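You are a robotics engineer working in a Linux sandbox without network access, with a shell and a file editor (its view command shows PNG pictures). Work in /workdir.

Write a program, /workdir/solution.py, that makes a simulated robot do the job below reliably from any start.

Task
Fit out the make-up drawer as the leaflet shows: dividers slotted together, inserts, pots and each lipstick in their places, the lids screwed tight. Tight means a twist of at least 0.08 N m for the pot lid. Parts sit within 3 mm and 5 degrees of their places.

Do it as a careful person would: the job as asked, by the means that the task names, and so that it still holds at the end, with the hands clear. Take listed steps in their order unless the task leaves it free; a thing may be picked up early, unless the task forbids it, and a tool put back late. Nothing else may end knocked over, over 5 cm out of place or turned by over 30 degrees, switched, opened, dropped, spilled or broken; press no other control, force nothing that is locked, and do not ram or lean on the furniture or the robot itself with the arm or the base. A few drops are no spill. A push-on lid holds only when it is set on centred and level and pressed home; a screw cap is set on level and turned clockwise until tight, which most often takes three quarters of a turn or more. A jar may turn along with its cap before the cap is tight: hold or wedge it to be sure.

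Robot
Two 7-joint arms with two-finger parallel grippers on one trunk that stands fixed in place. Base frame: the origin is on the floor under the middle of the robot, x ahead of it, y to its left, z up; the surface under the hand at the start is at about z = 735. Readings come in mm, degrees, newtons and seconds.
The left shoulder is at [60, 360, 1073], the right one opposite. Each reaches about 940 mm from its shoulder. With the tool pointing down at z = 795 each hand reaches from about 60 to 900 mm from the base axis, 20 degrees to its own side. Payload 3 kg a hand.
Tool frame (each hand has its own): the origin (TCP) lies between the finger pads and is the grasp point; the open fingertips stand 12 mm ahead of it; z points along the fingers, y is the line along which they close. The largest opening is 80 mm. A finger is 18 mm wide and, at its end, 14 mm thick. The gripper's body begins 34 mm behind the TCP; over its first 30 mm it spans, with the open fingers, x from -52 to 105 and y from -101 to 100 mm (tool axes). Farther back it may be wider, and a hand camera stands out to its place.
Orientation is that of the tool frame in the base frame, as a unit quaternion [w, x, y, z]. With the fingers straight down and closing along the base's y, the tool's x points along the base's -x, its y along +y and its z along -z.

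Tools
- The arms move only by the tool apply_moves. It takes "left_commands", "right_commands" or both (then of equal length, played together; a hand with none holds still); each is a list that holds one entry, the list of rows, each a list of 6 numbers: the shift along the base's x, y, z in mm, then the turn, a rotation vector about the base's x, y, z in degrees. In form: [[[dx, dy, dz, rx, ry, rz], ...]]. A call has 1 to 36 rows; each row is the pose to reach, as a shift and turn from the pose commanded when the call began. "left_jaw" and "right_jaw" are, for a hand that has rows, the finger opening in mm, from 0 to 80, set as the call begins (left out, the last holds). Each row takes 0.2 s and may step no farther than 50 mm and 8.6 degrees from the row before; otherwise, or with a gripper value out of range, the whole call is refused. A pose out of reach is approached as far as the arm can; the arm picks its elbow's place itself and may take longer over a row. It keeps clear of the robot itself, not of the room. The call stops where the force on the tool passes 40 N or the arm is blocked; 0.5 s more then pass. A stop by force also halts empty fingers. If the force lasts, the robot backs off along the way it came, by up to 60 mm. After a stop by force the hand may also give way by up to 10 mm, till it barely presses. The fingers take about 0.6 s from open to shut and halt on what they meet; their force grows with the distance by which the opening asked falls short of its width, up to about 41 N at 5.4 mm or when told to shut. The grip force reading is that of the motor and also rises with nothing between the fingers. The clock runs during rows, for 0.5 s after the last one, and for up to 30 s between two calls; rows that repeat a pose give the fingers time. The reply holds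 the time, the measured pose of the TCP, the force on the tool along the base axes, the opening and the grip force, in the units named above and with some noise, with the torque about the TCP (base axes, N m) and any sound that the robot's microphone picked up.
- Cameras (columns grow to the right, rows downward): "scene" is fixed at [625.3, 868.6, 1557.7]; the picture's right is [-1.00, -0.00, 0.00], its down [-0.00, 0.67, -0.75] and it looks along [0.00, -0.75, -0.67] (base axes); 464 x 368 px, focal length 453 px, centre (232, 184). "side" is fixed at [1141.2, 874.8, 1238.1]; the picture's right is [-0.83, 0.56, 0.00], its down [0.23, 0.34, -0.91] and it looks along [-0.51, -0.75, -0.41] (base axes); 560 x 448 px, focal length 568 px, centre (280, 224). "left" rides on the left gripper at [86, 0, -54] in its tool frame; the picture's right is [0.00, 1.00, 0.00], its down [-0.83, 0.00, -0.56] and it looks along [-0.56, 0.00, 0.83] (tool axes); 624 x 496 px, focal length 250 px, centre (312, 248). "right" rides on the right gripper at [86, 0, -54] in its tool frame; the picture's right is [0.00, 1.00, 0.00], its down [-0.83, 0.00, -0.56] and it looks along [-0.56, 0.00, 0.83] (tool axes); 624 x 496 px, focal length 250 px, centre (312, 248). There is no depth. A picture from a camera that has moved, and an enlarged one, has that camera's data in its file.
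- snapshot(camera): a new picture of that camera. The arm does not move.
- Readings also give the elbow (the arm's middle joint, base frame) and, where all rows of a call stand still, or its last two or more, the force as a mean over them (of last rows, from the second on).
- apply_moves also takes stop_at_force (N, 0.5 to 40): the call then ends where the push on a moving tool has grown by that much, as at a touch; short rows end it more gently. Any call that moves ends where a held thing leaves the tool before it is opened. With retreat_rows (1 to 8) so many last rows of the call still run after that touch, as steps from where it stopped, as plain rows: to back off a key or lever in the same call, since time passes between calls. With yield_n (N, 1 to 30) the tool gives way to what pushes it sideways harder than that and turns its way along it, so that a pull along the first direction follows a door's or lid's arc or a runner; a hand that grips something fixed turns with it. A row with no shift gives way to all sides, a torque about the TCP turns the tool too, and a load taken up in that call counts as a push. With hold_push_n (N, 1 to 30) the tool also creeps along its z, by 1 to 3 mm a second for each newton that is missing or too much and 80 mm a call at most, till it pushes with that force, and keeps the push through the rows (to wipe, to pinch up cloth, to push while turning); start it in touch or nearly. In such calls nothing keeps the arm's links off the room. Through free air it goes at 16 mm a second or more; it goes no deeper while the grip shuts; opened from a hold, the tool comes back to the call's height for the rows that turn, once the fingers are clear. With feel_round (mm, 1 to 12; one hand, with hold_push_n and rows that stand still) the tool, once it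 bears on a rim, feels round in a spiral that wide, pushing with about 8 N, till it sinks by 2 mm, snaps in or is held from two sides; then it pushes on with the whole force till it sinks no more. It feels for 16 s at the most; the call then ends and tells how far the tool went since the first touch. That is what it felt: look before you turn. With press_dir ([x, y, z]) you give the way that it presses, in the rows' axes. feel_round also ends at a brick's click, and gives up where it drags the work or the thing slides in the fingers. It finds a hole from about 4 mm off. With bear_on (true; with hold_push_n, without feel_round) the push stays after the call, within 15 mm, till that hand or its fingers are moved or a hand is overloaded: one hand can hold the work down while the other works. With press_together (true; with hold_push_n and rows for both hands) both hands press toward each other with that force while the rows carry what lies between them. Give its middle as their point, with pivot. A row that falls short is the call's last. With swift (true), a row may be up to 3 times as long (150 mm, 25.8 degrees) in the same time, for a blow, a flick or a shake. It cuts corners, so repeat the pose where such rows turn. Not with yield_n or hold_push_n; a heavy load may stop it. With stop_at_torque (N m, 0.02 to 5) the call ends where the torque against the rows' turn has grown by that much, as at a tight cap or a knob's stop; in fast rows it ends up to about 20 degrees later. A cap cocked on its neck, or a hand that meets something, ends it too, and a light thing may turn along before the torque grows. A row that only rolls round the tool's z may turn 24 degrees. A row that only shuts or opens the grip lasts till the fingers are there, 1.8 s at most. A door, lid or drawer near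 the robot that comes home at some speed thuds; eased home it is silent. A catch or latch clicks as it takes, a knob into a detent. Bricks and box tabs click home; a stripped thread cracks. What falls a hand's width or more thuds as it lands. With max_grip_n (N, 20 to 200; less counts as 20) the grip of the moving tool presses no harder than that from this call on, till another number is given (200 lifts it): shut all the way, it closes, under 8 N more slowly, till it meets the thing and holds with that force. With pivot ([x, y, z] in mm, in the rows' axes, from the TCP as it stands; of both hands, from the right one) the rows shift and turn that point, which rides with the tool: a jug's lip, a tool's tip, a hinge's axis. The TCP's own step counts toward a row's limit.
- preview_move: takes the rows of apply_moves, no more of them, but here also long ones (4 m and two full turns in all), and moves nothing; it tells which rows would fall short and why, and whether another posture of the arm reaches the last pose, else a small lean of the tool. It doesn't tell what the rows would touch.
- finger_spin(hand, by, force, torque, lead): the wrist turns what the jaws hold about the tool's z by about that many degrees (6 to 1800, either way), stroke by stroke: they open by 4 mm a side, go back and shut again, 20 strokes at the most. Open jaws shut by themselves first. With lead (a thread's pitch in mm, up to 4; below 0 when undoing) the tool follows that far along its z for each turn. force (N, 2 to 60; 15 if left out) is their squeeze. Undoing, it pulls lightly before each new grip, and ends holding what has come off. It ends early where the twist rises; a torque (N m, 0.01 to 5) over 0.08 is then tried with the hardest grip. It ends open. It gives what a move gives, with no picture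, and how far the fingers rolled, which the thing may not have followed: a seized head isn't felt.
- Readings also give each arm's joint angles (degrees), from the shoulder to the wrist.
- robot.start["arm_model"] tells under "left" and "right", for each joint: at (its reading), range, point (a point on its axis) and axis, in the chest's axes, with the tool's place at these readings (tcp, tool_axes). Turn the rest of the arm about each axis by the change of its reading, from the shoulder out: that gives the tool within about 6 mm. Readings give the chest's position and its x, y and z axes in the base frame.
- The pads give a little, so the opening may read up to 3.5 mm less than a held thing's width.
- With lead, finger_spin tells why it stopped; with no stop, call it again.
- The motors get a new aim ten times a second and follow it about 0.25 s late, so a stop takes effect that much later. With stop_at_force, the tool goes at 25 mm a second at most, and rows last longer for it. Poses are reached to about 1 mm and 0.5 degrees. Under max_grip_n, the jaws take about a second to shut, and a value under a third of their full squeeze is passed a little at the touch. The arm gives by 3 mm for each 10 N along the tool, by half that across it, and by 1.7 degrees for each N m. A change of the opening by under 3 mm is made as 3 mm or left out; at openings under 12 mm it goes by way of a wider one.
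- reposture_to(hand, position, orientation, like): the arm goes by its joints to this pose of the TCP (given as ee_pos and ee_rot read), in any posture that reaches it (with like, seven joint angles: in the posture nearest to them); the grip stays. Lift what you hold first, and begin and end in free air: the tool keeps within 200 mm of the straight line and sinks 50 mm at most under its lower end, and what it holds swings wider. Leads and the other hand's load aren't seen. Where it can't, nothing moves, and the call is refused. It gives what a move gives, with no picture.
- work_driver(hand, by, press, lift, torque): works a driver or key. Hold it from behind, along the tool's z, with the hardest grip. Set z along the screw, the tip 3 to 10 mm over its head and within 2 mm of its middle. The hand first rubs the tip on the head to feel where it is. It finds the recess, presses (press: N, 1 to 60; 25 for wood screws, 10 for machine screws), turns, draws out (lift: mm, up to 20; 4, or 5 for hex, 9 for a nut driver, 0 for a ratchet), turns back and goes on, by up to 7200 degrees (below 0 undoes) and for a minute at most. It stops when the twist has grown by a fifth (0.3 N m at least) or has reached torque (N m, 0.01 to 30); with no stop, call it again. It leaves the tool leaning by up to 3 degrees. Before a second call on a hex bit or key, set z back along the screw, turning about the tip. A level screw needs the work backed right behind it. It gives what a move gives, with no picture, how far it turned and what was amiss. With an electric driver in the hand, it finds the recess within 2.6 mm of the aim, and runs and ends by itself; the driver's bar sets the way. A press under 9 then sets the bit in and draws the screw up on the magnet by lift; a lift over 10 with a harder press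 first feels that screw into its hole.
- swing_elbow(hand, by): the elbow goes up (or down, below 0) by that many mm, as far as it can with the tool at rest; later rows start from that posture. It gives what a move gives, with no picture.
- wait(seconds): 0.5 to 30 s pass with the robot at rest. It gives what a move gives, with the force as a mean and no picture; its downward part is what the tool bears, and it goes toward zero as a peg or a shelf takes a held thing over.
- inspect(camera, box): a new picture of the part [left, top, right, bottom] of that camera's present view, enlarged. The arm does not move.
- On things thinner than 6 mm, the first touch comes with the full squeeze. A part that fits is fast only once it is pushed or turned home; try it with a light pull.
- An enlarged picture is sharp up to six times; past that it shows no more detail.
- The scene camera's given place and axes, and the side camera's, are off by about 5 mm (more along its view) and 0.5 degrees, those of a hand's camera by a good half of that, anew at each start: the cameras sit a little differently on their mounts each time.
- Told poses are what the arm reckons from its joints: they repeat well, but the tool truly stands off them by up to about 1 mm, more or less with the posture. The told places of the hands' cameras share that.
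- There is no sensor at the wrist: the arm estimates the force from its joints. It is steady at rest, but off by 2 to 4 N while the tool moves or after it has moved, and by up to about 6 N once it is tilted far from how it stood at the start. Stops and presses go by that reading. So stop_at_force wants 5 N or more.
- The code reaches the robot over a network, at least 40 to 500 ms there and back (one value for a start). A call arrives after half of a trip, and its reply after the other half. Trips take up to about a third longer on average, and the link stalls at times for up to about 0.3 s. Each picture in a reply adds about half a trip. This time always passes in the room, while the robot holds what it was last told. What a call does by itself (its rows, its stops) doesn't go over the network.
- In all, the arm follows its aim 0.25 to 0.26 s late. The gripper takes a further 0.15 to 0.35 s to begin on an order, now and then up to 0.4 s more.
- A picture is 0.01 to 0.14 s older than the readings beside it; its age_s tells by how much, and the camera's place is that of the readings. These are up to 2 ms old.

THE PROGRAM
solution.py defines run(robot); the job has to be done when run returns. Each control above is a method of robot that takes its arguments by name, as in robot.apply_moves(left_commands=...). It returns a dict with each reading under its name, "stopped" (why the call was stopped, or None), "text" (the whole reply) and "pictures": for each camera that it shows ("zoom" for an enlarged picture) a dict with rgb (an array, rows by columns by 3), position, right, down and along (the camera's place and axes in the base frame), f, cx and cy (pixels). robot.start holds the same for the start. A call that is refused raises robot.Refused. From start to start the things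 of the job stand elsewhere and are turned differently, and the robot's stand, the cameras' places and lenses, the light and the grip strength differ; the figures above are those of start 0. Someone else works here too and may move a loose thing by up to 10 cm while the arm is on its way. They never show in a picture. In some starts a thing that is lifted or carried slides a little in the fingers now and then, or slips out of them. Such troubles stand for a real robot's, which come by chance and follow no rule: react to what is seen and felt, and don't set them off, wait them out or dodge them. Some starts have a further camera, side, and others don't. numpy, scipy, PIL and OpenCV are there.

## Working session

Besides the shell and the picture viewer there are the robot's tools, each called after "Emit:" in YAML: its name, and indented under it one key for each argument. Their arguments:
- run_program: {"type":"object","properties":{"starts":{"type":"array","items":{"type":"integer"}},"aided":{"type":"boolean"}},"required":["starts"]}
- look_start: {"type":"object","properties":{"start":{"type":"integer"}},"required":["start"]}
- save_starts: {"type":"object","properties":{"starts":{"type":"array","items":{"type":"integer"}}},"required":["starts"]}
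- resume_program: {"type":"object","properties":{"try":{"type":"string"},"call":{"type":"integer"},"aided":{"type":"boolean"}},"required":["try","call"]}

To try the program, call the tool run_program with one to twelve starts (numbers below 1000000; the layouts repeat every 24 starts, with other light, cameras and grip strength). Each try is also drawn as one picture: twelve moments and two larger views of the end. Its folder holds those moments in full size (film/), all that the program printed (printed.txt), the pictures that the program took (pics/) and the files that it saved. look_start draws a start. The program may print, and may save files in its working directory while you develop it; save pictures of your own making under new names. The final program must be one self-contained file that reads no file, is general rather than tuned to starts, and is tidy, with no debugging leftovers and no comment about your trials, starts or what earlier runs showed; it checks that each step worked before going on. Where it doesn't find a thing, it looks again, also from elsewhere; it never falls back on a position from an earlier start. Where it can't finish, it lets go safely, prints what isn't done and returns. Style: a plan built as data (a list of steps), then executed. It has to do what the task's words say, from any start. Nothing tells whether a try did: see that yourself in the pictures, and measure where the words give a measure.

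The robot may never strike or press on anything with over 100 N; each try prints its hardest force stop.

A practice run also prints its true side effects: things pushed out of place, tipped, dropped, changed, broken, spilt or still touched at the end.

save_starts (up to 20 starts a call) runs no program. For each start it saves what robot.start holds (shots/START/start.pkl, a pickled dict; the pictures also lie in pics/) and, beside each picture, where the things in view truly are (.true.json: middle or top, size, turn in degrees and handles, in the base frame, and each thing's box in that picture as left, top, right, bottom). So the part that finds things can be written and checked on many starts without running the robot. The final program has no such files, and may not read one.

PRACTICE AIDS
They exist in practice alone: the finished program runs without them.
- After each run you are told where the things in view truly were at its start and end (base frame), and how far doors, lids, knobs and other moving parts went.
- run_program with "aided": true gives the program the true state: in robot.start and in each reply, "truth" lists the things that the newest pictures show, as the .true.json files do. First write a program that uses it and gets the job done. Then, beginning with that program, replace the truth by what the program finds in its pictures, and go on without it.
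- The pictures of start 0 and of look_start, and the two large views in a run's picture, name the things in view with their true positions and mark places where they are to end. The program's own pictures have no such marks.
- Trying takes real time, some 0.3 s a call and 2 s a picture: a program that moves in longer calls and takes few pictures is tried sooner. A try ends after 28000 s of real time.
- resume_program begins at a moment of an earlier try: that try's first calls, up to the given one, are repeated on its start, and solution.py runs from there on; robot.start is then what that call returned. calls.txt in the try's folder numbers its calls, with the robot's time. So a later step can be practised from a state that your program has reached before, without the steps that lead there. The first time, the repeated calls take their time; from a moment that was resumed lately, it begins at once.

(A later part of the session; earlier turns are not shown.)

```bash
cd /workdir; cat src/c_vision.py src/d_detect.py
```

```text
# ---------------------------------------------------------------- pictures and edge fitting

class View:
    """A picture with its camera. blockers: (shape, pose) pairs that stood in the way when it was taken."""

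    def __init__(self, picture, mount=None, white=255.0):
        self.rgb, self.white = picture['rgb'], white
        u, _, vt = np.linalg.svd(np.array([picture['right'], picture['down'], picture['along']], float).T)
        self.told = np.eye(4)
        self.told[:3, :3], self.told[:3, 3] = u @ vt, picture['position']
        self.pose = self.told if mount is None else self.told @ mount
        self.focal = picture['f']
        self.centre = np.array([picture['cx'], picture['cy']]) - 0.5
        self.blockers, self.likenesses = [], {}

    @cached_property
    def tone(self):
        """The picture with its dark parts lifted, so that edges in shade count too."""
        return 16 * np.sqrt(self.rgb.astype(np.float32) + 8)

    @cached_property
    def grain(self):
        """The edge strength that noise alone gives."""
        smooth = self.tone[:-8:2] + self.tone[1:-7:2] + self.tone[3:-5:2] + self.tone[5:-3:2] + self.tone[6:-2:2]
        return np.median(norm(smooth[::4, 2:] - smooth[::4, :-2], axis=2)) / 10

    @cached_property
    def hsv(self):
        return cv2.split(cv2.cvtColor((self.rgb / self.white).astype(np.float32), cv2.COLOR_RGB2HSV))

    def likeness(self, colour):
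        """How much each pixel looks like a colour, from 0 to 1."""
        if colour not in self.likenesses:
            (hue, width), saturations, values = COLOURS[colour]
            h, s, v = self.hsv
            like = np.maximum(np.clip(2.5 - 2 * abs(wrap(h - hue)) / width, 0, 1), np.clip(2 - s / 0.035, 0, 1))
            for channel, (low, high) in ((s, saturations), (v, values)):
                like *= np.clip(np.minimum(channel - low, high - channel) / 0.1 + 0.5, 0, 1)
            self.likenesses[colour] = like
        return self.likenesses[colour]

    @property
    def eye(self):
        return self.pose[:3, 3]

    def local(self, points):
        return (points - self.eye) @ self.pose[:3, :3]

    def project(self, points, nearest=1e-3):
        q = self.local(points)
        return self.centre + self.focal * q[..., :2] / np.maximum(q[..., 2:], nearest)

    def meets(self, uv, z):
        """Where the rays through some pixels meet a level plane."""
        rays = np.c_[(uv - self.centre) / self.focal, np.ones(len(uv))] @ self.pose[:3, :3].T
        return self.eye + rays * (z - self.eye[2]) / np.minimum(rays[:, 2:], -1e-3)

    def shows(self, points, others=(), border=4):
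        """Which points lie in the picture with nothing known in front of them."""
        uv = self.project(points)
        seen = ((uv > border) & (uv < np.array(self.rgb.shape[1::-1]) - 1 - border)).all(-1)
        for shape, pose in self.blockers + list(others):
            box = self.project(apply(pose, shape.corners))
            near = seen & ((uv > box.min(0) - 8) & (uv < box.max(0) + 8)).all(-1)
            if near.any():
                seen[near] = ~shape.hides(pose, points[near], self.eye, 0.8)
        return seen


def pixels(image, uv):
    uv = uv.astype(np.float32)
    return cv2.remap(image, uv[..., 0], uv[..., 1], cv2.INTER_LINEAR, borderMode=cv2.BORDER_REPLICATE)


class Probe:
    """The edge strength of one view along lines that cross a shape's visible edges."""

    def __init__(self, view, shape, pose, reach, others):
        points, tangents = apply(pose, shape.points), shape.tangents @ pose[:3, :3].T
        self.view = view
        self.used = view.shows(points, others) & ~shape.hides(pose, points, view.eye, -0.3)
        points, tangents = shape.seen_from(pose, view.eye)[self.used], tangents[self.used]
        self.count = len(points)
        if not self.count:
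            return
        self.uv = view.project(points)
        along = view.project(points + 0.2 * tangents) - self.uv
        along /= norm(along, axis=1, keepdims=True) + 1e-9
        self.normal = along[:, ::-1] * [-1, 1]
        self.scale = view.focal / view.local(points)[:, 2]
        self.step = np.maximum(1.0, self.scale * reach / 40)
        self.half = int(np.ceil(max(2, (reach * self.scale / self.step).max())))
        across = np.arange(-self.half - 2, self.half + 3)[None, :, None] * (self.normal * self.step[:, None])[:, None]
        line = np.mean([pixels(view.tone, (self.uv + k * along)[:, None] + across) for k in (-3, -1.5, 0, 1.5, 3)], 0)
        self.strength = norm(line[:, 2:] - line[:, :-2], axis=2) / 2

    def slopes(self, points, pivot):
        """Pixels across each edge per mm and degree that the body moves in the pivot frame."""
        q = self.view.local(points)
        pull = np.c_[self.normal, -(self.normal * q[:, :2]).sum(1) / q[:, 2]] * (self.view.focal / q[:, 2:])
        pull = pull @ self.view.pose[:3, :3].T @ pivot[:3, :3]
        return np.c_[pull, np.radians(np.cross(apply(inv(pivot), points), pull))]

    def peaks(self, reach):
        """The best edge on each line: its offset in pixels and whether it stands out."""
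        g = self.strength
        offsets = np.arange(-self.half, self.half + 1) * self.step[:, None]
        limit = np.maximum(reach * self.scale, 2)[:, None]
        merit = g[:, 1:-1] * (g[:, 1:-1] >= g[:, 2:]) * (g[:, 1:-1] > g[:, :-2])
        merit = merit * np.exp(-(offsets / limit) ** 2) * (abs(offsets) <= limit)
        rows, k = np.arange(len(g)), merit.argmax(1)
        a, b, c = g[rows, k], g[rows, k + 1], g[rows, k + 2]
        shift = np.clip(0.5 * (a - c) / np.minimum(a - 2 * b + c, -1e-6), -1, 1)
        return offsets[rows, k] + shift * self.step, (merit[rows, k] > 0) & (b > max(1.5, 2.4 * self.view.grain))


Fit = namedtuple('Fit', 'pose score count')


def vote(shape, pose, views, spans, pivot, others):
    """The pose within the spans, six half-ranges in the pivot frame, whose edges gather most contrast."""
    radius = norm(apply(inv(pivot) @ pose, shape.points), axis=1).mean()
    travel = np.asarray(spans, float) * np.r_[1, 1, 1, [np.radians(radius)] * 3]
    grain = max(0.5, travel.max() / 10)
    axes = [np.linspace(-s, s, 2 * int(np.ceil(t / grain)) + 1) for s, t in zip(spans, travel)]
    moves = np.stack(np.meshgrid(*axes, indexing='ij'), -1).reshape(-1, 6).astype(np.float32)
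    total = np.zeros(len(moves))
    for view in views:
        probe = Probe(view, shape, pose, norm(travel) + 1, others)
        if probe.count:
            keep = np.arange(0, probe.count, probe.count // 400 + 1)
            slopes = (probe.slopes(apply(pose, shape.points[probe.used]), pivot) / probe.step[:, None])[keep]
            g = probe.strength[keep]
            g = ndimage.gaussian_filter1d(g / (g + 8), 0.4 * grain * np.median(probe.scale / probe.step), axis=1)
            index = np.clip(np.rint(moves @ slopes.T.astype(np.float32)).astype(np.int32) + probe.half + 1, 0, g.shape[1] - 1)
            total += g[np.arange(len(keep)), index].sum(1) * probe.count / len(keep)
    total *= 1 - 0.004 * ((moves / np.maximum(spans, 1e-6)) ** 2).sum(1)
    return pivot @ twist(moves[total.argmax()]) @ inv(pivot) @ pose if total.any() else pose


def fit(shape, pose, views, sigma, spans=None, pivot=None, others=(), mount_sigma=None, reaches=(2.0, 1.2, 0.8, 0.8)):
    """Fit a shape's edges to pictures.

    sigma tells how free the pose is along and about the axes of the pivot frame (the pose itself unless given).
    With mount_sigma the views' common camera mount is fitted too. The score is the share of visible edge points
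    that have an edge under them."""
    offset = np.eye(4) if pivot is None else inv(pose) @ pivot
    if spans is not None:
        pose = vote(shape, pose, views, spans, pose @ offset, others)
    prior = 1 / np.maximum(np.r_[sigma, np.zeros(6) if mount_sigma is None else mount_sigma], 1e-4) ** 2
    moved, score, count = np.zeros(12), 0.0, 0
    for reach in reaches:
        slopes, misses, floors, count = [], [], [], 0
        for view in views:
            probe = Probe(view, shape, pose, reach, others)
            if probe.count:
                points = apply(pose, shape.points[probe.used])
                miss, found = probe.peaks(reach)
                both = np.c_[probe.slopes(points, pose @ offset), -probe.slopes(points, view.pose)]
                slopes.append((both / probe.scale[:, None])[found])
                misses.append((miss / probe.scale)[found])
                floors.append(0.5 / probe.scale[found])
                count += probe.count
        if sum(map(len, misses)) < 8:
            return Fit(pose, 0.0, count)
        slopes, misses, floors = np.vstack(slopes), np.concatenate(misses), np.concatenate(floors)
        step = np.zeros(12)
        for _ in range(5):
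            noise = np.hypot(0.25, floors)
            weight = 1 / (1 + ((misses - slopes @ step) / np.hypot(0.25 * reach, floors)) ** 2) / noise ** 2 / 4
            step = np.linalg.solve((slopes.T * weight) @ slopes + np.diag(prior), slopes.T @ (weight * misses) - prior * moved)
        moved += step
        pose = pose @ offset @ twist(step[:6]) @ inv(offset)
        if mount_sigma is not None:
            for view in views:
                view.pose = view.pose @ twist(step[6:])
        score = (abs(misses - slopes @ step) < np.hypot(0.45, floors)).sum() / count
    return Fit(pose, score, count)




def calibrate(views, drawer):
    """Fit the drawer together with the mount of the camera that took the views. Gives the fit and the mount."""
    singles = [(v, fit(DRAWER.shape, drawer, [v], [5, 5, 5, 0, 0, 1], [20, 20, 0, 0, 0, 2], reaches=(4, 3, 2)))
               for v in views]
    points = DRAWER.shape.points[::40]
    sightings = [(v, v.local(apply(f.pose, points))) for v, f in singles if f.score > 0.5 and f.count > 200]

    def misses(p):
        errors = [p[:6] / MOUNT_SIGMA / 3, p[6:] / 100]
        for view, seen in sightings:
            q = apply(inv(view.told @ twist(p[:6])) @ drawer @ frame(p[6], p[7], 0, p[8]), points)
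            errors.append(np.cross(q, seen / norm(seen, axis=1, keepdims=True)).ravel() / len(points) ** 0.5)
        return np.concatenate(errors)

    p = least_squares(misses, np.zeros(9), loss='soft_l1', f_scale=0.3).x
    for view in views:
        view.pose = view.told @ twist(p[:6])
    found = fit(DRAWER.shape, drawer @ frame(p[6], p[7], 0, p[8]), views, [3, 3, 0, 0, 0, 1],
                mount_sigma=MOUNT_SIGMA / 2, reaches=(2.5, 1.5, 1.0, 0.8, 0.8))
    return found, inv(views[0].told) @ views[0].pose
# ---------------------------------------------------------------- finding things

def ground(centre, half, step, z):
    """A level square grid of points around a centre."""
    ticks = np.arange(-int(half / step), int(half / step) + 1) * step
    x, y = np.meshgrid(centre[0] + ticks, centre[1] + ticks)
    return np.dstack([x, y, np.full(x.shape, z)])


def summits(score, count, spacing):
    """Indices of the highest peaks of a map that lie at least so many cells apart."""
    score, found = score.copy(), []
    rows, columns = np.indices(score.shape)
    for _ in range(count):
        i = np.unravel_index(score.argmax(), score.shape)
        found.append(i)
        score[np.hypot(rows - i[0], columns - i[1]) < spacing] = -np.inf
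    return found


def spot_drawer(view):
    """The best fit of the drawer in one picture, tried wherever a pale rim encloses a dark patch of the right size."""
    pale = cv2.morphologyEx(cv2.GaussianBlur(view.rgb.min(2), (0, 0), 0.7), cv2.MORPH_CLOSE, np.ones((3, 3)))
    guesses = []
    for level in range(40, 220, 12):
        dark = cv2.morphologyEx((pale < level).astype(np.uint8), cv2.MORPH_OPEN, np.ones((5, 5)))
        for contour in cv2.findContours(dark, cv2.RETR_LIST, cv2.CHAIN_APPROX_NONE)[0]:
            if len(contour) > 80:
                patch = view.meets(contour[:, 0], TABLE + RIM)[:, :2].astype(np.float32)
                (x, y), (a, b), angle = cv2.minAreaRect(patch)
                guess = frame(x, y, TABLE, angle + 90 * (b > a))
                if 170 < max(a, b) < 280 and 110 < min(a, b) < 215 and cv2.contourArea(patch) > 0.75 * a * b:
                    guesses.append((a * b, guess))
    fits, tried = [Fit(np.eye(4), 0.0, 0)], []
    for _, guess in sorted(guesses, key=lambda g: -g[0]):
        if all(apart(guess, other) > 15 for other in tried):
            tried.append(guess)
            fits += [fit(DRAWER.shape, guess @ frame(yaw=turn), [view], [10, 10, 5, 0, 0, 5], spans=[36, 36, 0, 0, 0, 6],
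                         reaches=(5, 3, 2, 2)) for turn in (0, 180)]
    return max(fits, key=lambda f: f.score * (f.count > 300))


def white_of(views, drawer):
    """The colour that the drawer's white rim has in a camera's pictures."""
    rim = apply(drawer, [(x, y, RIM) for x in (-132, 132) for y in range(-90, 91, 10)])
    samples = [pixels(v.rgb, v.project(rim)[None])[0][v.shows(rim)] for v in views]
    return np.median(np.vstack(samples + [[210, 210, 210]]), 0)


def colour_map(views, colour, grid, others):
    """How much each point of a level grid has a colour, as a mean over the views that show it."""
    total, weights, coarse = 0, 0.2, grid[2::5, 2::5]
    corners = np.array([(0, 0), (-1, 0), (-1, -1), (0, -1)]) % len(grid)
    for view in views:
        seen = view.shows(coarse.reshape(-1, 3), others).reshape(coarse.shape[:2])
        if seen.any():
            weight = seen * np.minimum(1, 400 / norm(coarse - view.eye, axis=2)) ** 2
            weight = cv2.resize(weight.astype(np.float32), grid.shape[:2])
            warp = cv2.getPerspectiveTransform(view.project(grid[tuple(corners.T)], -np.inf).astype(np.float32),
                                               corners[:, ::-1].astype(np.float32))
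            total += weight * cv2.warpPerspective(view.likeness(colour), warp, grid.shape[:2])
            weights += weight
    return total / weights + np.zeros(grid.shape[:2], np.float32)


def scan(kind, views, centre, half, step, yaws, count, taken, others):
    """The poses around a centre where a kind's marks match best, with their scores, keeping off the taken outlines."""
    margin = step * int(max(abs(m[2]).max() for m in kind.marks) * 1.42 / step + 1)
    grid = ground(centre, half + margin, step, TABLE)
    layers = {(colour, z): colour_map(views, colour, grid + [0, 0, z], others) for colour, z in {m[:2] for m in kind.marks}}
    scores, pad = np.zeros((len(yaws), len(grid), len(grid)), np.float32), int(margin / step)
    for score, yaw in zip(scores, yaws):
        for colour, z, points, weight in kind.marks:
            kernel = np.zeros((2 * pad + 1, 2 * pad + 1), np.float32)
            columns, rows = np.rint(points @ frame(yaw=yaw)[:2, :2].T / step).astype(int).T + pad
            np.add.at(kernel, (rows, columns), weight / len(points))
            score += cv2.filter2D(layers[colour, z], -1, kernel)
    best = scores.max(0)
    for outline in taken:
        cv2.fillConvexPoly(best, np.rint((outline - grid[0, 0, :2]) / step).astype(np.int32), -1)
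    best[norm(grid[..., :2] - centre[:2], axis=2) > half] = -1
    return [(frame(*grid[i][:2], TABLE, yaws[scores[:, i[0], i[1]].argmax()]), best[i])
            for i in summits(best, count, 0.7 * margin / step)]


def runs_crosswise(pose, views):
    """Whether the rolls on top of the pad run along the y of this pose."""
    top = apply(pose, ground((0, 0), 20, 2.0, 35))
    patches = [pixels(view.tone, view.project(top)).mean(2) for view in views]
    return sum(p.mean(0).std() - p.mean(1).std() for p in patches) > 0


def settle(kind, pose, views, others=()):
    """The best edge fit of an upright thing whose place is roughly known and whose turn is not."""
    middle = apply(pose, kind.shape.corners.mean(0))[None]
    views = sorted((v for v in views if v.shows(middle, others)[0]), key=lambda v: norm(v.eye - middle))[:5]
    fits = [fit(kind.shape, pose @ frame(yaw=yaw), views, [3, 3, 0, 0, 0, 5], [6, 6, 0, 0, 0, 10], others=others)
            for yaw in range(0, kind.period or 1, 18)]
    found = max(fits, key=lambda f: f.score)
    if kind is PAD and runs_crosswise(found.pose, views):
        return fit(kind.shape, found.pose @ frame(yaw=90), views, [3, 3, 0, 0, 0, 5], others=others)
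    return found
```

```bash
cd /workdir; cat src/e_arm.py src/f_scene.py
```

```text
# ---------------------------------------------------------------- one arm

class Trouble(Exception):
    """Something went wrong that a fresh attempt may mend."""


class Arm:
    """An arm with its gripper and camera. pose, width and force are its newest readings."""

    def __init__(self, robot, side):
        self.robot, self.side = robot, side
        self.sign = 1 if side == 'left' else -1
        model = robot.start['arm_model'][side]
        self.shoulder = np.add(robot.start['chest position'], model['point'][1])
        self.roll_range = model['range'][6]
        self.note(robot.start)
        self.lens = View(robot.snapshot(camera=side)['pictures'][side])
        self.camera = inv(self.pose) @ self.lens.told
        self.mount, self.white = np.eye(4), 210.0

    def note(self, reply):
        w, x, y, z = reply[self.side + '_ee_rot']
        self.pose = np.eye(4)
        self.pose[:3, :3], self.pose[:3, 3] = Rotation.from_quat([x, y, z, w]).as_matrix(), reply[self.side + '_ee_pos']
        self.width = reply[self.side + '_gripper_width']
        self.force = np.array(reply[self.side + '_wrist_force'])
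        self.moment = np.array(reply[self.side + '_moment'])
        return reply['stopped']

    def posture(self, tool):
        """The wrist's distance from the shoulder, the arm's azimuth and the last joint's angle for a tool pose."""
        axis = tool[:3, 2]
        flange = tool[:3, 3] - 207 * axis - self.shoulder
        outward = flange - (flange @ axis) * axis
        middle = np.mean(self.roll_range)
        roll = middle + wrap(self.sign * (heading_of(tool) - bearing(flange)) - middle)
        return norm(flange - 88 * outward / norm(outward)), bearing(flange), roll

    def strain(self, tool):
        """Zero for an easy pose, rising toward the arm's limits, infinite beyond them."""
        stretch, _, roll = self.posture(tool)
        spare = min(roll - self.roll_range[0], self.roll_range[1] - roll)
        if not 188 < stretch < 708 or spare < 12 or norm(tool[:2, 3]) < 230:
            return np.inf
        return max(0, stretch - 660) / 20 + max(0, 290 - stretch) / 20 + max(0, 45 - spare) / 10

    def strain_below(self, tool):
        """The worst strain on the way down to a pose."""
        return max(self.strain(tool), self.strain(at_height(tool, TABLE + 150)))

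    def line(self, a, b, step=45.0, turn=8.0):
        """Poses from a straight to b, eased at both ends, turning the way that the last joint can."""
        (_, azimuth_a, roll_a), (_, azimuth_b, roll_b) = self.posture(a), self.posture(b)
        swing = azimuth_b - azimuth_a + self.sign * (roll_b - roll_a)
        rest = untwist(inv(frame(yaw=swing) @ a) @ b) * [0, 0, 0, 1, 1, 1]
        shift = b[:3, 3] - a[:3, 3]
        count = int(max(norm(shift) / step, (abs(swing) + norm(rest)) / turn) + 0.5) + 1
        poses = []
        for t in np.r_[(np.arange(count) + 0.5) / count, 1]:
            poses.append(frame(yaw=t * swing) @ a @ twist(t * rest))
            poses[-1][:3, 3] = a[:3, 3] + t * shift
        return poses

    def commands(self, poses):
        rows, last = [], np.zeros(3)
        for pose in poses:
            turn = untwist(pose @ inv(self.pose))[3:]
            last = min(turn, turn * (1 - 360 / max(norm(turn), 1e-6)), key=lambda t: norm(t - last))
            rows.append(np.r_[pose[:3, 3] - self.pose[:3, 3], last].round(3).tolist())
        return {self.side + '_commands': [rows]}

    def reaches(self, waypoints):
        poses = [p for a, b in zip([self.pose] + waypoints, waypoints) for p in self.line(a, b, 2000, 120)]
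        return 'every row is in reach' in self.robot.preview_move(**self.commands(poses[:36]))['text']

    def play(self, poses, jaw=None, **options):
        """Run through the poses, a row each. Tells why it was stopped, if it was."""
        if jaw is not None:
            options[self.side + '_jaw'] = float(jaw)
        stopped = self.note(self.robot.apply_moves(**self.commands(poses), **options))
        if stopped and 'left the tool' in stopped:
            raise Trouble(f'something slipped out of the {self.side} hand')
        return stopped

    def go(self, target, step=45.0, jaw=None):
        """Move through free air."""
        for _ in range(2):
            poses = self.line(self.pose, target, step) + [target]
            for part in np.array_split(poses, len(poses) // 21 + 1):
                if self.play(part, jaw):
                    raise Trouble(f'the {self.side} arm was stopped on its way')
            if norm(self.pose[:3, 3] - target[:3, 3]) < 3 and norm(untwist(self.pose @ inv(target))[3:]) < 2:
                return
        raise Trouble(f'the {self.side} arm fell short')

    def feel(self, target, force=7.0, step=4.0):
        """Move slowly until something is touched. Tells whether it was."""
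        poses = self.line(self.pose, target, max(step, norm(target[:3, 3] - self.pose[:3, 3]) / 30), 2.0)
        return bool(self.play(poses, stop_at_force=force))

    def jaws(self, opening):
        self.play([self.pose] * 5, opening)
        return self.width

    def look(self, points=None):
        """A picture from the hand, enlarged on the points if there are any."""
        size = np.array(self.lens.rgb.shape[1::-1])
        low, high = np.zeros(2), size
        if points is not None:
            uv = self.lens.project(apply(self.lens.told @ inv(self.pose @ self.camera @ self.mount), points))
            low, high = np.clip([uv.min(0), uv.max(0)], 0, size)
            half = size * np.clip(((high - low + 12) / size).max(), 1 / 6, 1) / 2
            middle = np.clip((low + high) / 2, half, size - half)
            low, high = middle - half, middle + half
        if (high - low)[0] < 0.9 * size[0]:
            box = np.rint(np.r_[low, high]).astype(int).tolist()
            picture = self.robot.inspect(camera=self.side, box=box)['pictures']['zoom']
        else:
            picture = self.robot.snapshot(camera=self.side)['pictures'][self.side]
        view = View(picture, self.mount, self.white)
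        self.pose = view.told @ inv(self.camera)
        view.blockers.append((hand_shape(self.width), self.pose))
        return view

    def aimed(self, target, height, heading, pitch):
        """The tool pose at a height from which the camera looks at a point."""
        tool = tool_pose(0, 0, height, heading, pitch)
        camera = tool @ self.camera
        hit = camera[:3, 3] + camera[:3, 2] * (target[2] - camera[2, 3]) / camera[2, 2]
        return frame(*(target[:2] - hit[:2])) @ tool


# ---------------------------------------------------------------- what is where

class Thing:
    """A thing on the table. It rides along with its carrier, which is an arm, another thing or nothing."""

    def __init__(self, kind, pose, carrier=None):
        self.kind, self.shape, self.carrier = kind, kind.shape, carrier
        self.pose, self.failed_grips = pose, []

    @property
    def pose(self):
        return self.local if self.carrier is None else self.carrier.pose @ self.local

    @pose.setter
    def pose(self, pose):
        self.local = pose if self.carrier is None else inv(self.carrier.pose) @ pose

    def hand_to(self, carrier):
        pose, self.carrier = self.pose, carrier
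        self.pose = pose

    @property
    def corners(self):
        return apply(self.pose, self.shape.corners)

    @property
    def outline(self):
        return hull(self.corners)


class Scene:
    """The two arms and all that is known of the things around them."""

    def __init__(self, robot):
        self.robot = robot
        self.arms = [Arm(robot, 'left'), Arm(robot, 'right')]
        self.things, self.missing = [], []
        self.drawer = self.leaflet = self.rack = None

    def add(self, kind, pose, carrier=None):
        self.things.append(Thing(kind, pose, carrier))
        return self.things[-1]

    def bodies(self, *without):
        return [(t.shape, t.pose) for t in self.things if t not in without]

    def loose(self):
        """The parts that stand on the table."""
        return [t for t in self.things if t.carrier is None and t.kind.hold]

    def riders(self, holder):
        return [t for t in self.things if t.carrier is holder]

    def forget(self, thing):
        """Count a thing as missing, so that it is sought anew around where it was."""
        thing.hand_to(None)
        self.things.remove(thing)
        self.missing.append(thing)

    def lose(self, *things):
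        for thing in things:
            self.forget(thing)
        raise Trouble('not where it was: ' + ', '.join(t.kind.name for t in things))

    # ---- moving about

    def clearance(self, points, *without):
        """How near any of the points come to the table or to a thing."""
        least = points[:, 2].min() - TABLE
        for thing in self.things:
            if thing not in without and not isinstance(thing.carrier, Arm):
                corners = thing.corners
                near = points[((points > corners.min(0) - 25) & (points < corners.max(0) + 25)).all(1)]
                if len(near):
                    least = min(least, -thing.shape.depth(thing.pose, near).max())
        return least

    def other(self, arm):
        return self.arms[self.arms[0] is arm]

    def load(self, arm):
        return next((t for t in self.things if t.carrier is arm), None)

    def park(self, arm):
        spot = tool_pose(346, 525 * arm.sign, 1100, 0)
        if norm(arm.pose[:3, 3] - spot[:3, 3]) > 20:
            self.route(arm, spot)

    def travel(self, arm, target, jaw=None):
        """Take an arm to a pose, with the other one out of its way."""
        self.park(self.other(arm))
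        self.route(arm, target, jaw)

    def route(self, arm, target, jaw=None):
        """Rise, cross over at the lowest height that clears everything, and come down."""
        held = self.load(arm)
        skin = hand_points(80 if held is None else round(arm.width))
        if held:
            skin = np.vstack([skin, apply(held.local, held.shape.corners)])
        lowest = min(apply(arm.pose, skin)[:, 2].min() - arm.pose[2, 3], apply(target, skin)[:, 2].min() - target[2, 3])
        for height in TABLE - lowest + np.array([68, 84, 120, 170, 230, 290]):
            start, end = (at_height(p, max(p[2, 3], height)) for p in (arm.pose, target))
            swept = np.vstack([apply(p, skin) for p in arm.line(start, end, 25, 6)])
            if self.leaflet and self.clearance(swept) > 10:
                break
        if start[2, 3] > arm.pose[2, 3] + 3:
            arm.go(start)
        arm.go(end, jaw=jaw)
        if end[2, 3] > target[2, 3]:
            arm.go(target)

    def viewpoint(self, arm, target, height, turn=0.0):
        """A pose that the arm can take, at about that height and heading, to look at a point; None if there is none."""
        azimuth = bearing(target - arm.shoulder)
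        for share, pitch, lift in itertools.product((1, 0.6, 0), (-12, 0, 12, 24), (0, 60)):
            tool = arm.aimed(target, height + lift, azimuth + share * turn, pitch)
            if arm.strain(tool) < 2 and self.clearance(apply(tool, hand_points(80))) > 25 and arm.reaches([tool]):
                return tool
        return None

    def glance(self, arm, target, height, turn=0.0, points=None):
        """A list with the picture from such a viewpoint, empty if there is none."""
        self.park(self.other(arm))
        tool = self.viewpoint(arm, target, height, turn)
        if tool is None:
            return []
        self.travel(arm, tool, 80)
        return [arm.look(points)]

    def nearest_arm(self, point):
        return min(self.arms, key=lambda arm: norm(arm.shoulder - point))


class Surveyor(Scene):
    """Finds things with the cameras."""

    # ---- the first survey

    def find_drawer(self):
        pictures = self.robot.start['pictures'].values()
        found = max((spot_drawer(View(p)) for p in pictures), key=lambda f: f.score)
        for x, y in itertools.product((650, 400), (0, 400, -400)):
            if found.score < 0.6:
                aim = np.array([x, y, TABLE])
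                found = max([found] + [spot_drawer(v) for v in self.glance(self.nearest_arm(aim), aim, HIGH)],
                            key=lambda f: f.score)
        if found.score < 0.5:
            raise Trouble('the drawer is not to be seen')
        self.drawer = self.add(DRAWER, levelled(found.pose, TABLE))

    def overview(self, arm):
        """Pictures from above of this arm's share of the table around the drawer."""
        aims = apply(self.drawer.pose, np.c_[disc(1, 8) * [280, 230], np.zeros(8)])
        stops = [(aim, 0) for aim in aims if self.nearest_arm(aim) is arm]
        stops += [(self.drawer.pose[:3, 3], turn) for turn in (-60, 60)]
        return [view for aim, turn in stops for view in self.glance(arm, aim, HIGH, turn)]

    def calibrate(self, arm, views):
        """Learn from pictures of the empty drawer how the hand's camera truly sits and what white looks like in it."""
        fits = [calibrate(views, self.drawer.pose @ frame(yaw=turn)) for turn in (0, 180)]
        found, mount = max(fits, key=lambda f: f[0].score)
        if found.score < 0.45:
            raise Trouble(f'the {arm.side} camera does not make out the drawer')
        self.drawer.pose, arm.mount, arm.white = found.pose, mount, white_of(views, found.pose)
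        for view in views:
            view.pose, view.white = view.told @ mount, arm.white

    def survey(self):
        self.things, self.leaflet = [], None
        self.find_drawer()
        arms = sorted(self.arms, key=lambda arm: -norm(arm.shoulder - self.drawer.pose[:3, 3]))
        shots = {arm: self.overview(arm) for arm in arms}
        for arm in arms:
            if shots[arm]:
                self.calibrate(arm, shots[arm])
        self.leaflet = self.find_leaflet(sum(shots.values(), []))
        for arm in arms[::-1]:
            for turn, height in ((-120, 170), (-60, 130), (0, 110), (40, 150), (80, 130)):
                shots[arm] += self.glance(arm, self.drawer.pose[:3, 3], TABLE + height, turn * arm.sign)
            if shots[arm]:
                self.calibrate(arm, shots[arm])
        return sum(shots.values(), [])

    def candidates(self, kind, views, centre, half, count, *without):
        """Places near a centre that look like a kind of thing and are not taken by a known one."""
        step, yaws = {'leaflet': (8, range(0, 360, 5)), 'rack': (5, range(0, 360, 5)),
                      'lipstick stand': (3, range(0, 90, 10))}.get(kind.name, (3, [0]))
        known = [t for t in self.things if t not in without and not isinstance(t.carrier, Arm)]
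        big = [(t.shape, t.pose) for t in known if t in (self.drawer, self.leaflet)]
        return scan(kind, views, centre, half, step, yaws, count, [t.outline for t in known], big)

    def find_leaflet(self, views):
        pose, match = self.candidates(LEAFLET, views, self.drawer.pose[:3, 3], 450, 1)[0]
        if match < 0.3:
            raise Trouble('the leaflet is not to be seen')
        return self.add(LEAFLET, fit(LEAFLET.shape, pose, views, [10, 10, 0, 0, 0, 3], [12, 12, 0, 0, 0, 4],
                                     others=self.bodies(), reaches=(5, 4, 3)).pose)

    def find_rack(self, views):
        pose, match = self.candidates(RACK, views, self.drawer.pose[:3, 3], 520, 1)[0]
        if match < 0.45:
            raise Trouble('the rack of dividers is not to be seen')
        self.rack = self.add(RACK, pose)
        for y in RACK_SLOTS:
            self.add(LONG if y > 0 else SHORT, pose @ frame(0, y, RACK_FLOOR), self.rack)
        self.rack.pose = self.rack_home = self.fit_holder(self.rack, pose, views, [3, 3, 0, 0, 0, 2], [12, 12, 0, 0, 0, 4]).pose

    def fit_holder(self, holder, pose, views, sigma, spans):
        """Fit the rack or the drawer together with the dividers that stand in it."""
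        dividers = [t for t in self.riders(holder) if t.kind in DIVIDERS]
        shape = holder.shape
        for divider in dividers:
            shape = shape.plus(divider.shape, divider.local)
        return fit(shape, pose, views, sigma, spans, others=self.bodies(holder, *dividers))

    def find(self, kind, views, centre, half, count, *without):
        """The poses of up to so many upright things of a kind, the surest first."""
        rated = []
        for pose, match in self.candidates(kind, views, centre, half, count + 2, *without):
            if match > 0.25:
                found = settle(kind, pose, views, self.bodies(*without))
                rated.append((match * found.score, found.pose))
        return [pose for rating, pose in sorted(rated, key=lambda r: -r[0]) if rating > 0.17][:count]

    def take_stock(self):
        """Find the drawer, the leaflet, the rack and all the loose parts."""
        views = self.survey()
        self.find_rack(views)
        for kind, count in STOCK:
            for pose in self.find(kind, views, self.drawer.pose[:3, 3], 540, count):
                self.add(kind, pose)
        self.table = hull(np.vstack([t.corners for t in self.loose() + [self.drawer]]))

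    # ---- finding things again

    def search_host(self, host, views, radius):
        """The best fit of the drawer or the rack, tried at many poses around where it was."""
        starts = [levelled(host.pose, TABLE) @ frame(x, y, 0, yaw) for x, y in lattice(*[np.arange(-radius, radius + 1, 30)] * 2)
                  for yaw in (-20, -10, 0, 10, 20) if np.hypot(x, y) < radius + 15]
        return max((self.fit_holder(host, start, views, [3, 3, 0, 0, 0, 2], [16, 16, 0, 0, 0, 5]) for start in starts),
                   key=lambda f: f.score * min(f.count, 400) ** 0.5)

    def sight_host(self, arm, host, views):
        """Measure anew where the drawer, the rack or a thing in the drawer stands."""
        level = levelled(host.pose, TABLE if host.carrier is None else TABLE + FLOOR)
        sigma = [3, 3, 1, 0.2, 0.2, 1] if host is self.drawer else [2, 2, 0.7, 0.2, 0.2, 2]
        found = self.fit_holder(host, level, views, sigma, [4, 4, 0, 0, 0, 0])
        log('host', host.kind.name, untwist(inv(level) @ found.pose), found.score, found.count)
        if found.score > 0.55:
            host.pose = found.pose
            return
        holder = host.carrier or host
        found = self.search_host(holder, [arm.look()], 0)
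        if found.score < 0.55:
            back = arm.pose
            arm.go(at_height(back, TABLE + 220))
            found = self.search_host(holder, [arm.look()], 120)
        log('host sought', untwist(inv(holder.pose) @ found.pose), found.score, found.count)
        if found.score < 0.55:
            raise Trouble(f'the {holder.kind.name} is not to be seen')
        holder.pose = found.pose

    def seek_missing(self):
        while self.missing:
            thing = self.missing.pop()
            found = thing.kind.marks and self.seek(thing.kind, thing.pose[:3, 3])
            log('sought', thing.kind.name, found, self.things[-1].pose[:3, 3] - thing.pose[:3, 3])

    def seek(self, kind, centre):
        """Look for one more thing of a kind around a point. Tells whether it was found."""
        arm = self.nearest_arm(centre)
        views = [view for turn, height in ((0, 290), (-50, 220), (50, 220)) for view in self.glance(arm, centre, TABLE + height, turn)]
        return any([self.add(kind, pose) for pose in self.find(kind, views, centre, 150, 1)])

    def seek_everywhere(self, kind):
        if not kind.marks:
            return False
        views = [view for arm in self.arms for view in self.overview(arm)]
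        return any([self.add(kind, pose) for pose in self.find(kind, views, self.drawer.pose[:3, 3], 600, 1)])
```

```bash
cd /workdir; cat src/g_handle.py
```

```text
# ---------------------------------------------------------------- picking and placing

# A place for a thing: its host (None: the table), its pose in the host, the height there of the first edge that it has to
# pass on the way down, how exactly it is lined up over that edge, how far aside it keeps until then, and the least drop.
Place = namedtuple('Place', 'host pose mouth room aside drop', defaults=((0, 0), 0))
# A grip: the tool's pose and the side that it comes from, both in the thing's frame, and the width and depth held.
Grip = namedtuple('Grip', 'pose side width depth cost')
# One way to carry a thing: the opening to take it with, the pose that it is to have in its host,
# the opening to leave it with, and how far above that pose the fingers must let go.
Way = namedtuple('Way', 'arm grip opening goal release drop', defaults=(None,) * 4)


def face_grips(shape, face, hold):
    """The grips from the side that the z of a face's frame points to."""
    found, body = [], hand_points(80)[hand_points(80)[:, 2] < -30]
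    for heading, offset, depth, pitch in itertools.product(hold.headings, hold.offsets, hold.depths, range(-28, 29, 7)):
        height = hold.top - depth + depth / 2 * np.cos(np.radians(pitch)) + 9 * abs(np.sin(np.radians(pitch)))
        pose = face @ frame(0, 0, height, heading) @ tool_pose(-offset, 0, 0, 0, pitch) @ frame(z=depth / 2 - FINGERTIP)
        if shape.depth(np.eye(4), apply(pose, body)).max() < -5:
            cost = abs(pitch) / 7 + abs(offset) / 40 + (hold.depths[0] - depth) / 3
            found.append(Grip(pose, face[:3, 2], hold.width, depth, cost))
    return found


@lru_cache
def top_grips(shape, hold):
    return face_grips(shape, np.eye(4), hold)


def tool_at(pose, grip, back=0.0):
    """The tool's pose for a grip on a thing at a pose, so far back along its way in."""
    return pose @ frame(*back * grip.side) @ grip.pose


def frame_of(host):
    return np.eye(4) if host is None else host.pose


def pressing(point, heading, pitch):
    """The tool pose at which the lowest edge of the fingertips lies across a point."""
    return tool_pose(*point, heading, pitch) @ frame(-9 * np.sign(pitch), 0, -FINGERTIP)


class Handler(Surveyor):
    """Takes things up and sets them into their places."""

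    # ---- choosing a way

    def hand_room(self, tool, opening, thing):
        return self.clearance(apply(tool, hand_points(opening)), thing)

    def opening_for(self, thing, start, grip):
        """The cost and the widest opening with which the fingers fit around a thing, or None."""
        tool = tool_at(start, grip, max(0, 7 - grip.depth))
        for cost, slack, margin in ((0, 7, 3), (0.7, 4.5, 1.5), (2, 2.5, 0.7), (3, 1.5, 0.3)):
            opening = max(grip.width + 2 * slack, 13)
            if self.hand_room(tool, opening, thing) > margin:
                return cost, opening
        return None

    def release_for(self, thing, way, place):
        """The cost, the opening and the drop with which the fingers can let go of a thing, or None."""
        tool = frame_of(place.host) @ way.goal @ way.grip.pose
        guided = min(0.55 * (place.mouth - place.pose[2, 3]), 15)
        for drop, (cost, slack) in itertools.product(np.arange(place.drop, guided + 0.1, 2), ((0, 4), (0.3, 1.5))):
            opening = max(way.grip.width + 2 * slack, 13)
            if self.hand_room(raised(tool, drop), opening, thing) > 0.6:
                return cost + (drop - place.drop) / 6, opening, drop
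        return None

    def takings(self, thing, start, grips):
        """The arms and grips that reach a thing at a pose from above, with their costs."""
        for arm, grip in itertools.product(self.arms, grips):
            slant = np.degrees(np.arccos(np.clip(start[2, :3] @ grip.side, -1, 1)))
            if slant < 48:
                setbacks = sum(abs(grip.pose[:3, 1] @ other.pose[:3, 1]) > 0.9 for other in thing.failed_grips)
                strain = arm.strain_below(start @ grip.pose) + (arm.pose[2, 3] > HIGH)
                yield grip.cost + slant / 10 + 2 * setbacks + strain, Way(arm, grip)

    def ways(self, thing, start, place, takings=None):
        """The ways to carry a thing from a pose to a place, or just to take it, with their costs, the easiest first."""
        if takings is None:
            takings = self.takings(thing, start, top_grips(thing.shape, thing.kind.hold))
        options, order = [], itertools.count()

        def offer(cost, way):
            if cost < np.inf:
                heapq.heappush(options, (cost, next(order), way))

        for taking in takings:
            offer(*taking)
        while options:
            cost, _, way = heapq.heappop(options)
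            if way.opening is None:
                if taking := self.opening_for(thing, start, way.grip):
                    offer(cost + taking[0], way._replace(opening=taking[1]))
            elif place is None or way.release:
                yield cost, way
            elif way.goal is None:
                roll = way.arm.posture(start @ way.grip.pose)[2]
                for turn in range(0, 360, thing.kind.period or 45):
                    goal = place.pose @ frame(yaw=turn)
                    leave = frame_of(place.host) @ goal @ way.grip.pose
                    offer(cost + way.arm.strain_below(leave) + abs(roll - way.arm.posture(leave)[2]) / 150, way._replace(goal=goal))
            elif leaving := self.release_for(thing, way, place):
                offer(cost + leaving[0], way._replace(release=leaving[1], drop=leaving[2]))

    def effort(self, thing, start, place):
        return next(self.ways(thing, start, place), [np.inf])[0]

    def onward(self, thing, way, place):
        """The cost and the easiest way to a place with a given arm and grip; None if there is none."""
        return next(self.ways(thing, thing.pose, place, [(0, Way(*way[:3]))]), None)

    def choose(self, thing, place, takings=None):
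        """The easiest way that the robot confirms it can follow, or None."""
        for cost, way in itertools.islice(self.ways(thing, thing.pose, place, takings), 20):
            self.park(self.other(way.arm))
            ends = [thing.pose] if place is None else [thing.pose, frame_of(place.host) @ way.goal]
            stops = [[at_height(tool, TABLE + 150), tool] for tool in (end @ way.grip.pose for end in ends)]
            if way.arm.reaches([pose for over, tool in stops for pose in (over, tool, over)]):
                log('way', thing.kind.name, way.arm.side, 'cost', float(cost), 'at', way.grip.pose[:3, 3], 'pitch', round(pitch_of(thing.pose @ way.grip.pose)), 'stretch', [round(way.arm.posture(s[1])[0]) for s in stops], way.opening, way.release, way.drop)
                return way
        return None

    # ---- picking

    def watch(self, arm, thing):
        """Make sure that the things that stand around one are still where they were."""
        view, gone = arm.look(), []
        for other in self.loose():
            if other is not thing and apart(other.pose, thing.pose) < 160:
                found = fit(other.shape, other.pose, [view], [2, 2, 0, 0, 0, 3], [4, 4, 0, 0, 0, 6], others=self.bodies(other))
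                log('  watch', other.kind.name, found.score, found.count)
                if found.count > 30 and found.score < 0.35:
                    gone.append(other)
        if gone:
            self.lose(*gone)

    def relook(self, arm, thing):
        """Find a thing anew from close by."""
        others = self.bodies(thing)
        if thing.kind in DIVIDERS and thing.carrier is self.rack:
            views = [arm.look()]
            self.sight_host(arm, self.rack, views)
            found = fit(thing.shape, thing.pose, views, [2, 0.3, 0, 0, 0, 0.2], [5, 0, 0, 0, 0, 0], others=self.bodies(thing))
        else:
            views = [arm.look(np.vstack([thing.corners + [x, y, 0] for x, y in square(12)]))]
            found = settle(thing.kind, thing.pose, views, others)
        log('relook', thing.kind.name, untwist(inv(thing.pose) @ nearest_twin(found.pose, thing.pose, thing.kind.period)), found.score, found.count)
        if found.score < 0.52:
            self.lose(thing)
        thing.pose = nearest_twin(found.pose, thing.pose, thing.kind.period)

    def close_on(self, thing, way):
        """Feel down to a grip and shut the fingers. A flat thing is taken with the fingertips on what it lies on."""
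        arm, grip = way.arm, way.grip
        arm.feel(tool_at(thing.pose, grip, -2 * (grip.depth < 6)))
        short = norm(arm.pose[:3, 3] - tool_at(thing.pose, grip)[:3, 3])
        log('grip', thing.kind.name, untwist(inv(tool_at(thing.pose, grip)) @ arm.pose))
        if short > 3.5 or not max(grip.width - 5, 1.5) < arm.jaws(0) < grip.width + 2.5:
            thing.failed_grips.append(grip)
            arm.jaws(way.opening)
            arm.go(tool_at(thing.pose, grip, grip.depth + 15), 10)
            raise Trouble(f'the fingers did not get hold of the {thing.kind.name}')

    def grasp(self, thing, way):
        arm, grip = way.arm, way.grip
        clear = max(grip.depth, thing.kind.hold.depths[0])
        self.travel(arm, raised(tool_at(thing.pose, grip, clear + 12), 48), way.opening)
        self.relook(arm, thing)
        self.watch(arm, thing)
        arm.go(tool_at(thing.pose, grip, clear + 12))
        self.relook(arm, thing)
        if self.hand_room(tool_at(thing.pose, grip, max(0, 7 - grip.depth)), way.opening, thing) < -0.5:
            raise Trouble(f'the fingers have no room around the {thing.kind.name}')
        self.close_on(thing, way)

    def take_over(self, thing, way):
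        """Note that a thing is in a hand now, squared and centred by the fingers."""
        thing.hand_to(way.arm)
        off = untwist(thing.local @ way.grip.pose)
        thing.way, thing.gripped = way, twist(off * [thing.kind is not POT, 0, 1, 0, 1, 0]) @ inv(way.grip.pose)

    def pick(self, thing, way):
        self.grasp(thing, way)
        self.take_over(thing, way)
        way.arm.go(raised(way.arm.pose, 25), 8)

    # ---- placing

    def sight_load(self, arm, thing, views):
        """Measure where the held thing sits in the hand: as it was gripped, unless a slide fits clearly better."""
        start, others = arm.pose @ thing.gripped, self.bodies(thing)
        pivot = arm.pose @ inv(tool_pose(0, 0, 0, 0, pitch_of(thing.way.grip.pose)))
        sigma = [1, 0.7, 0.3, 0.2, 0.2, 0.5] if thing.kind in DIVIDERS else [1, 0.7, 0.7, 0.5, 1, 2]
        firm = fit(thing.shape, start, views, sigma, [2, thing.kind not in DIVIDERS, 0, 0, 0, 0], pivot, others)
        slid = max((fit(thing.shape, pivot @ frame(z=-down) @ inv(pivot) @ start, views, np.add(sigma, [0, 0, 2, 0, 2, 0]),
                        [0, 1, 3, 0, 8, 0], pivot, others) for down in (2, 7, 12)), key=lambda f: f.score)
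        best = slid if slid.score > firm.score + 0.08 else firm
        log('load', 'SLID' * (best is slid), *[x for f in (firm, slid) for x in (untwist(inv(pivot) @ f.pose @ inv(start) @ pivot), f.score)], best.count, arm.width)
        if best.score < 0.25:
            raise Trouble(f'the {thing.kind.name} is not to be seen in the hand')
        thing.pose = best.pose
        if best is slid:
            thing.gripped = thing.local

    def sight(self, arm, thing, host):
        views = [arm.look(None if host in (self.drawer, self.rack, None) else host.corners), arm.look(thing.corners)]
        self.sight_load(arm, thing, views)
        if host is not None:
            self.sight_host(arm, host, views)

    def line_up(self, arm, thing, place, way):
        """Bring the held thing exactly over the mouth of its place, judged by the worst corner of its foot."""
        foot = thing.shape.corners[thing.shape.corners[:, 2] < 1]
        for _ in range(6):
            self.sight(arm, thing, place.host)
            goal = frame_of(place.host) @ at_height(way.goal, place.mouth + 2.5)
            miss = abs(apply(inv(goal) @ thing.pose, foot) - foot)
            log('miss', miss.max(0))
            if miss[:, :2].max() < place.room and miss[:, 2].max() < 1.5:
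                return
            arm.feel(goal @ inv(thing.local), step=2)

    def lower(self, arm, thing, place, way):
        """Lower the lined-up thing into its place. Tells whether it went all the way in."""
        bottom = (frame_of(place.host) @ way.goal)[2, 3] + way.drop
        if thing.kind in DIVIDERS:
            # An end that misses its groove tips the divider in the fingers with hardly any force.
            arm.feel(raised(arm.pose, max(-13, bottom - thing.pose[2, 3])), step=1.5)
            self.sight_load(arm, thing, [arm.look()])
            if tilt_of(thing.pose) > 2.5:
                return False
        arm.feel(raised(arm.pose, bottom - thing.pose[2, 3] - 3 * (way.drop == 0)), step=1.5)
        log('down', thing.pose[2, 3] - bottom, untwist(inv(frame_of(place.host) @ way.goal) @ thing.pose), arm.force)
        return thing.pose[2, 3] - bottom < 2.5

    def put(self, thing, place, way):
        arm = way.arm
        gate = frame(*place.aside) @ at_height(way.goal, place.mouth + 2.5)
        above = frame_of(place.host) @ gate
        self.travel(arm, at_height(above, max(TABLE + 72, above[2, 3] + 20)) @ inv(thing.local))
        self.sight(arm, thing, place.host)
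        arm.go(at_height(frame_of(place.host) @ gate, thing.pose[2, 3]) @ inv(thing.local))
        if arm.feel(frame_of(place.host) @ gate @ inv(thing.local)):
            raise Trouble(f'the {thing.kind.name} met something on its way down')
        for _ in range(4):
            self.line_up(arm, thing, place, way)
            start = arm.pose
            if self.lower(arm, thing, place, way):
                break
            log('RETRY')
            arm.go(raised(start, 3), 4)
        else:
            raise Trouble(f'the {thing.kind.name} did not go in')
        thing.hand_to(place.host)
        thing.local, thing.failed_grips = way.goal, []
        arm.jaws(way.release)
        arm.go(raised(arm.pose, thing.kind.hold.depths[0] + 35), 8)

    # ---- pressing with the fingertips

    def reach_down(self, point, opening, *without):
        """The arm and the tool pose with which the fingertips most easily press on a point."""
        options = []
        for arm, pitch, turn in itertools.product(self.arms, (0, 7, 14, 21, -7, -14), range(0, 360, 15)):
            tool = pressing(point, heading_of(arm.pose) + turn, pitch)
            options.append((arm.strain_below(tool) + abs(pitch) / 7 + abs(wrap(turn)) / 90 + 2 * (arm.pose[2, 3] > HIGH), arm, tool))
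        for cost, arm, tool in sorted(options, key=lambda option: option[0]):
            if cost < np.inf and self.clearance(apply(raised(tool, 2), hand_points(opening)), *without) > 1:
                return arm, tool
        raise Trouble('the fingertips cannot get there')

    def touch(self, arm, tool, force=6, above=4):
        """Feel down to a pose at which the fingertips should meet something. Gives how much higher they met it."""
        arm.go(raised(tool, above), 8)
        if not arm.feel(raised(tool, -8 - force / 3), force, 1.5):
            raise Trouble('the fingertips met nothing')
        return arm.pose[2, 3] - tool[2, 3]

    def rub(self, arm, centre, target, turn, push):
        """Press the touching fingertips on a thing, draw its centre to a target, turn it about that, and lift off."""
        touch, down = inv(frame(*centre)) @ arm.pose, dict(hold_push_n=push, press_dir=[0, 0, -1])
        arm.play([arm.pose] * 6, **down)
        shares = np.r_[np.linspace(0, 1, int(norm(target - centre) / 4) + 2)[1:], np.ones(int(abs(turn) / 8.3) + 2)]
        turns = np.r_[np.linspace(0, turn, len(shares) - 1), turn]
        rows = [frame(*centre + share * (target - centre), 0, angle) @ touch for share, angle in zip(shares, turns)]
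        for part in np.array_split(rows, len(rows) // 37 + 1):
            arm.play([at_height(row, arm.pose[2, 3]) for row in part], **down)
        log('rub', arm.side, round(pitch_of(arm.pose)), turn, push, 'off', arm.pose[:2, 3] - rows[-1][:2, 3], arm.force)
        arm.play([raised(arm.pose, dz) for dz in (4, 12, 22, 32, 32)])
```

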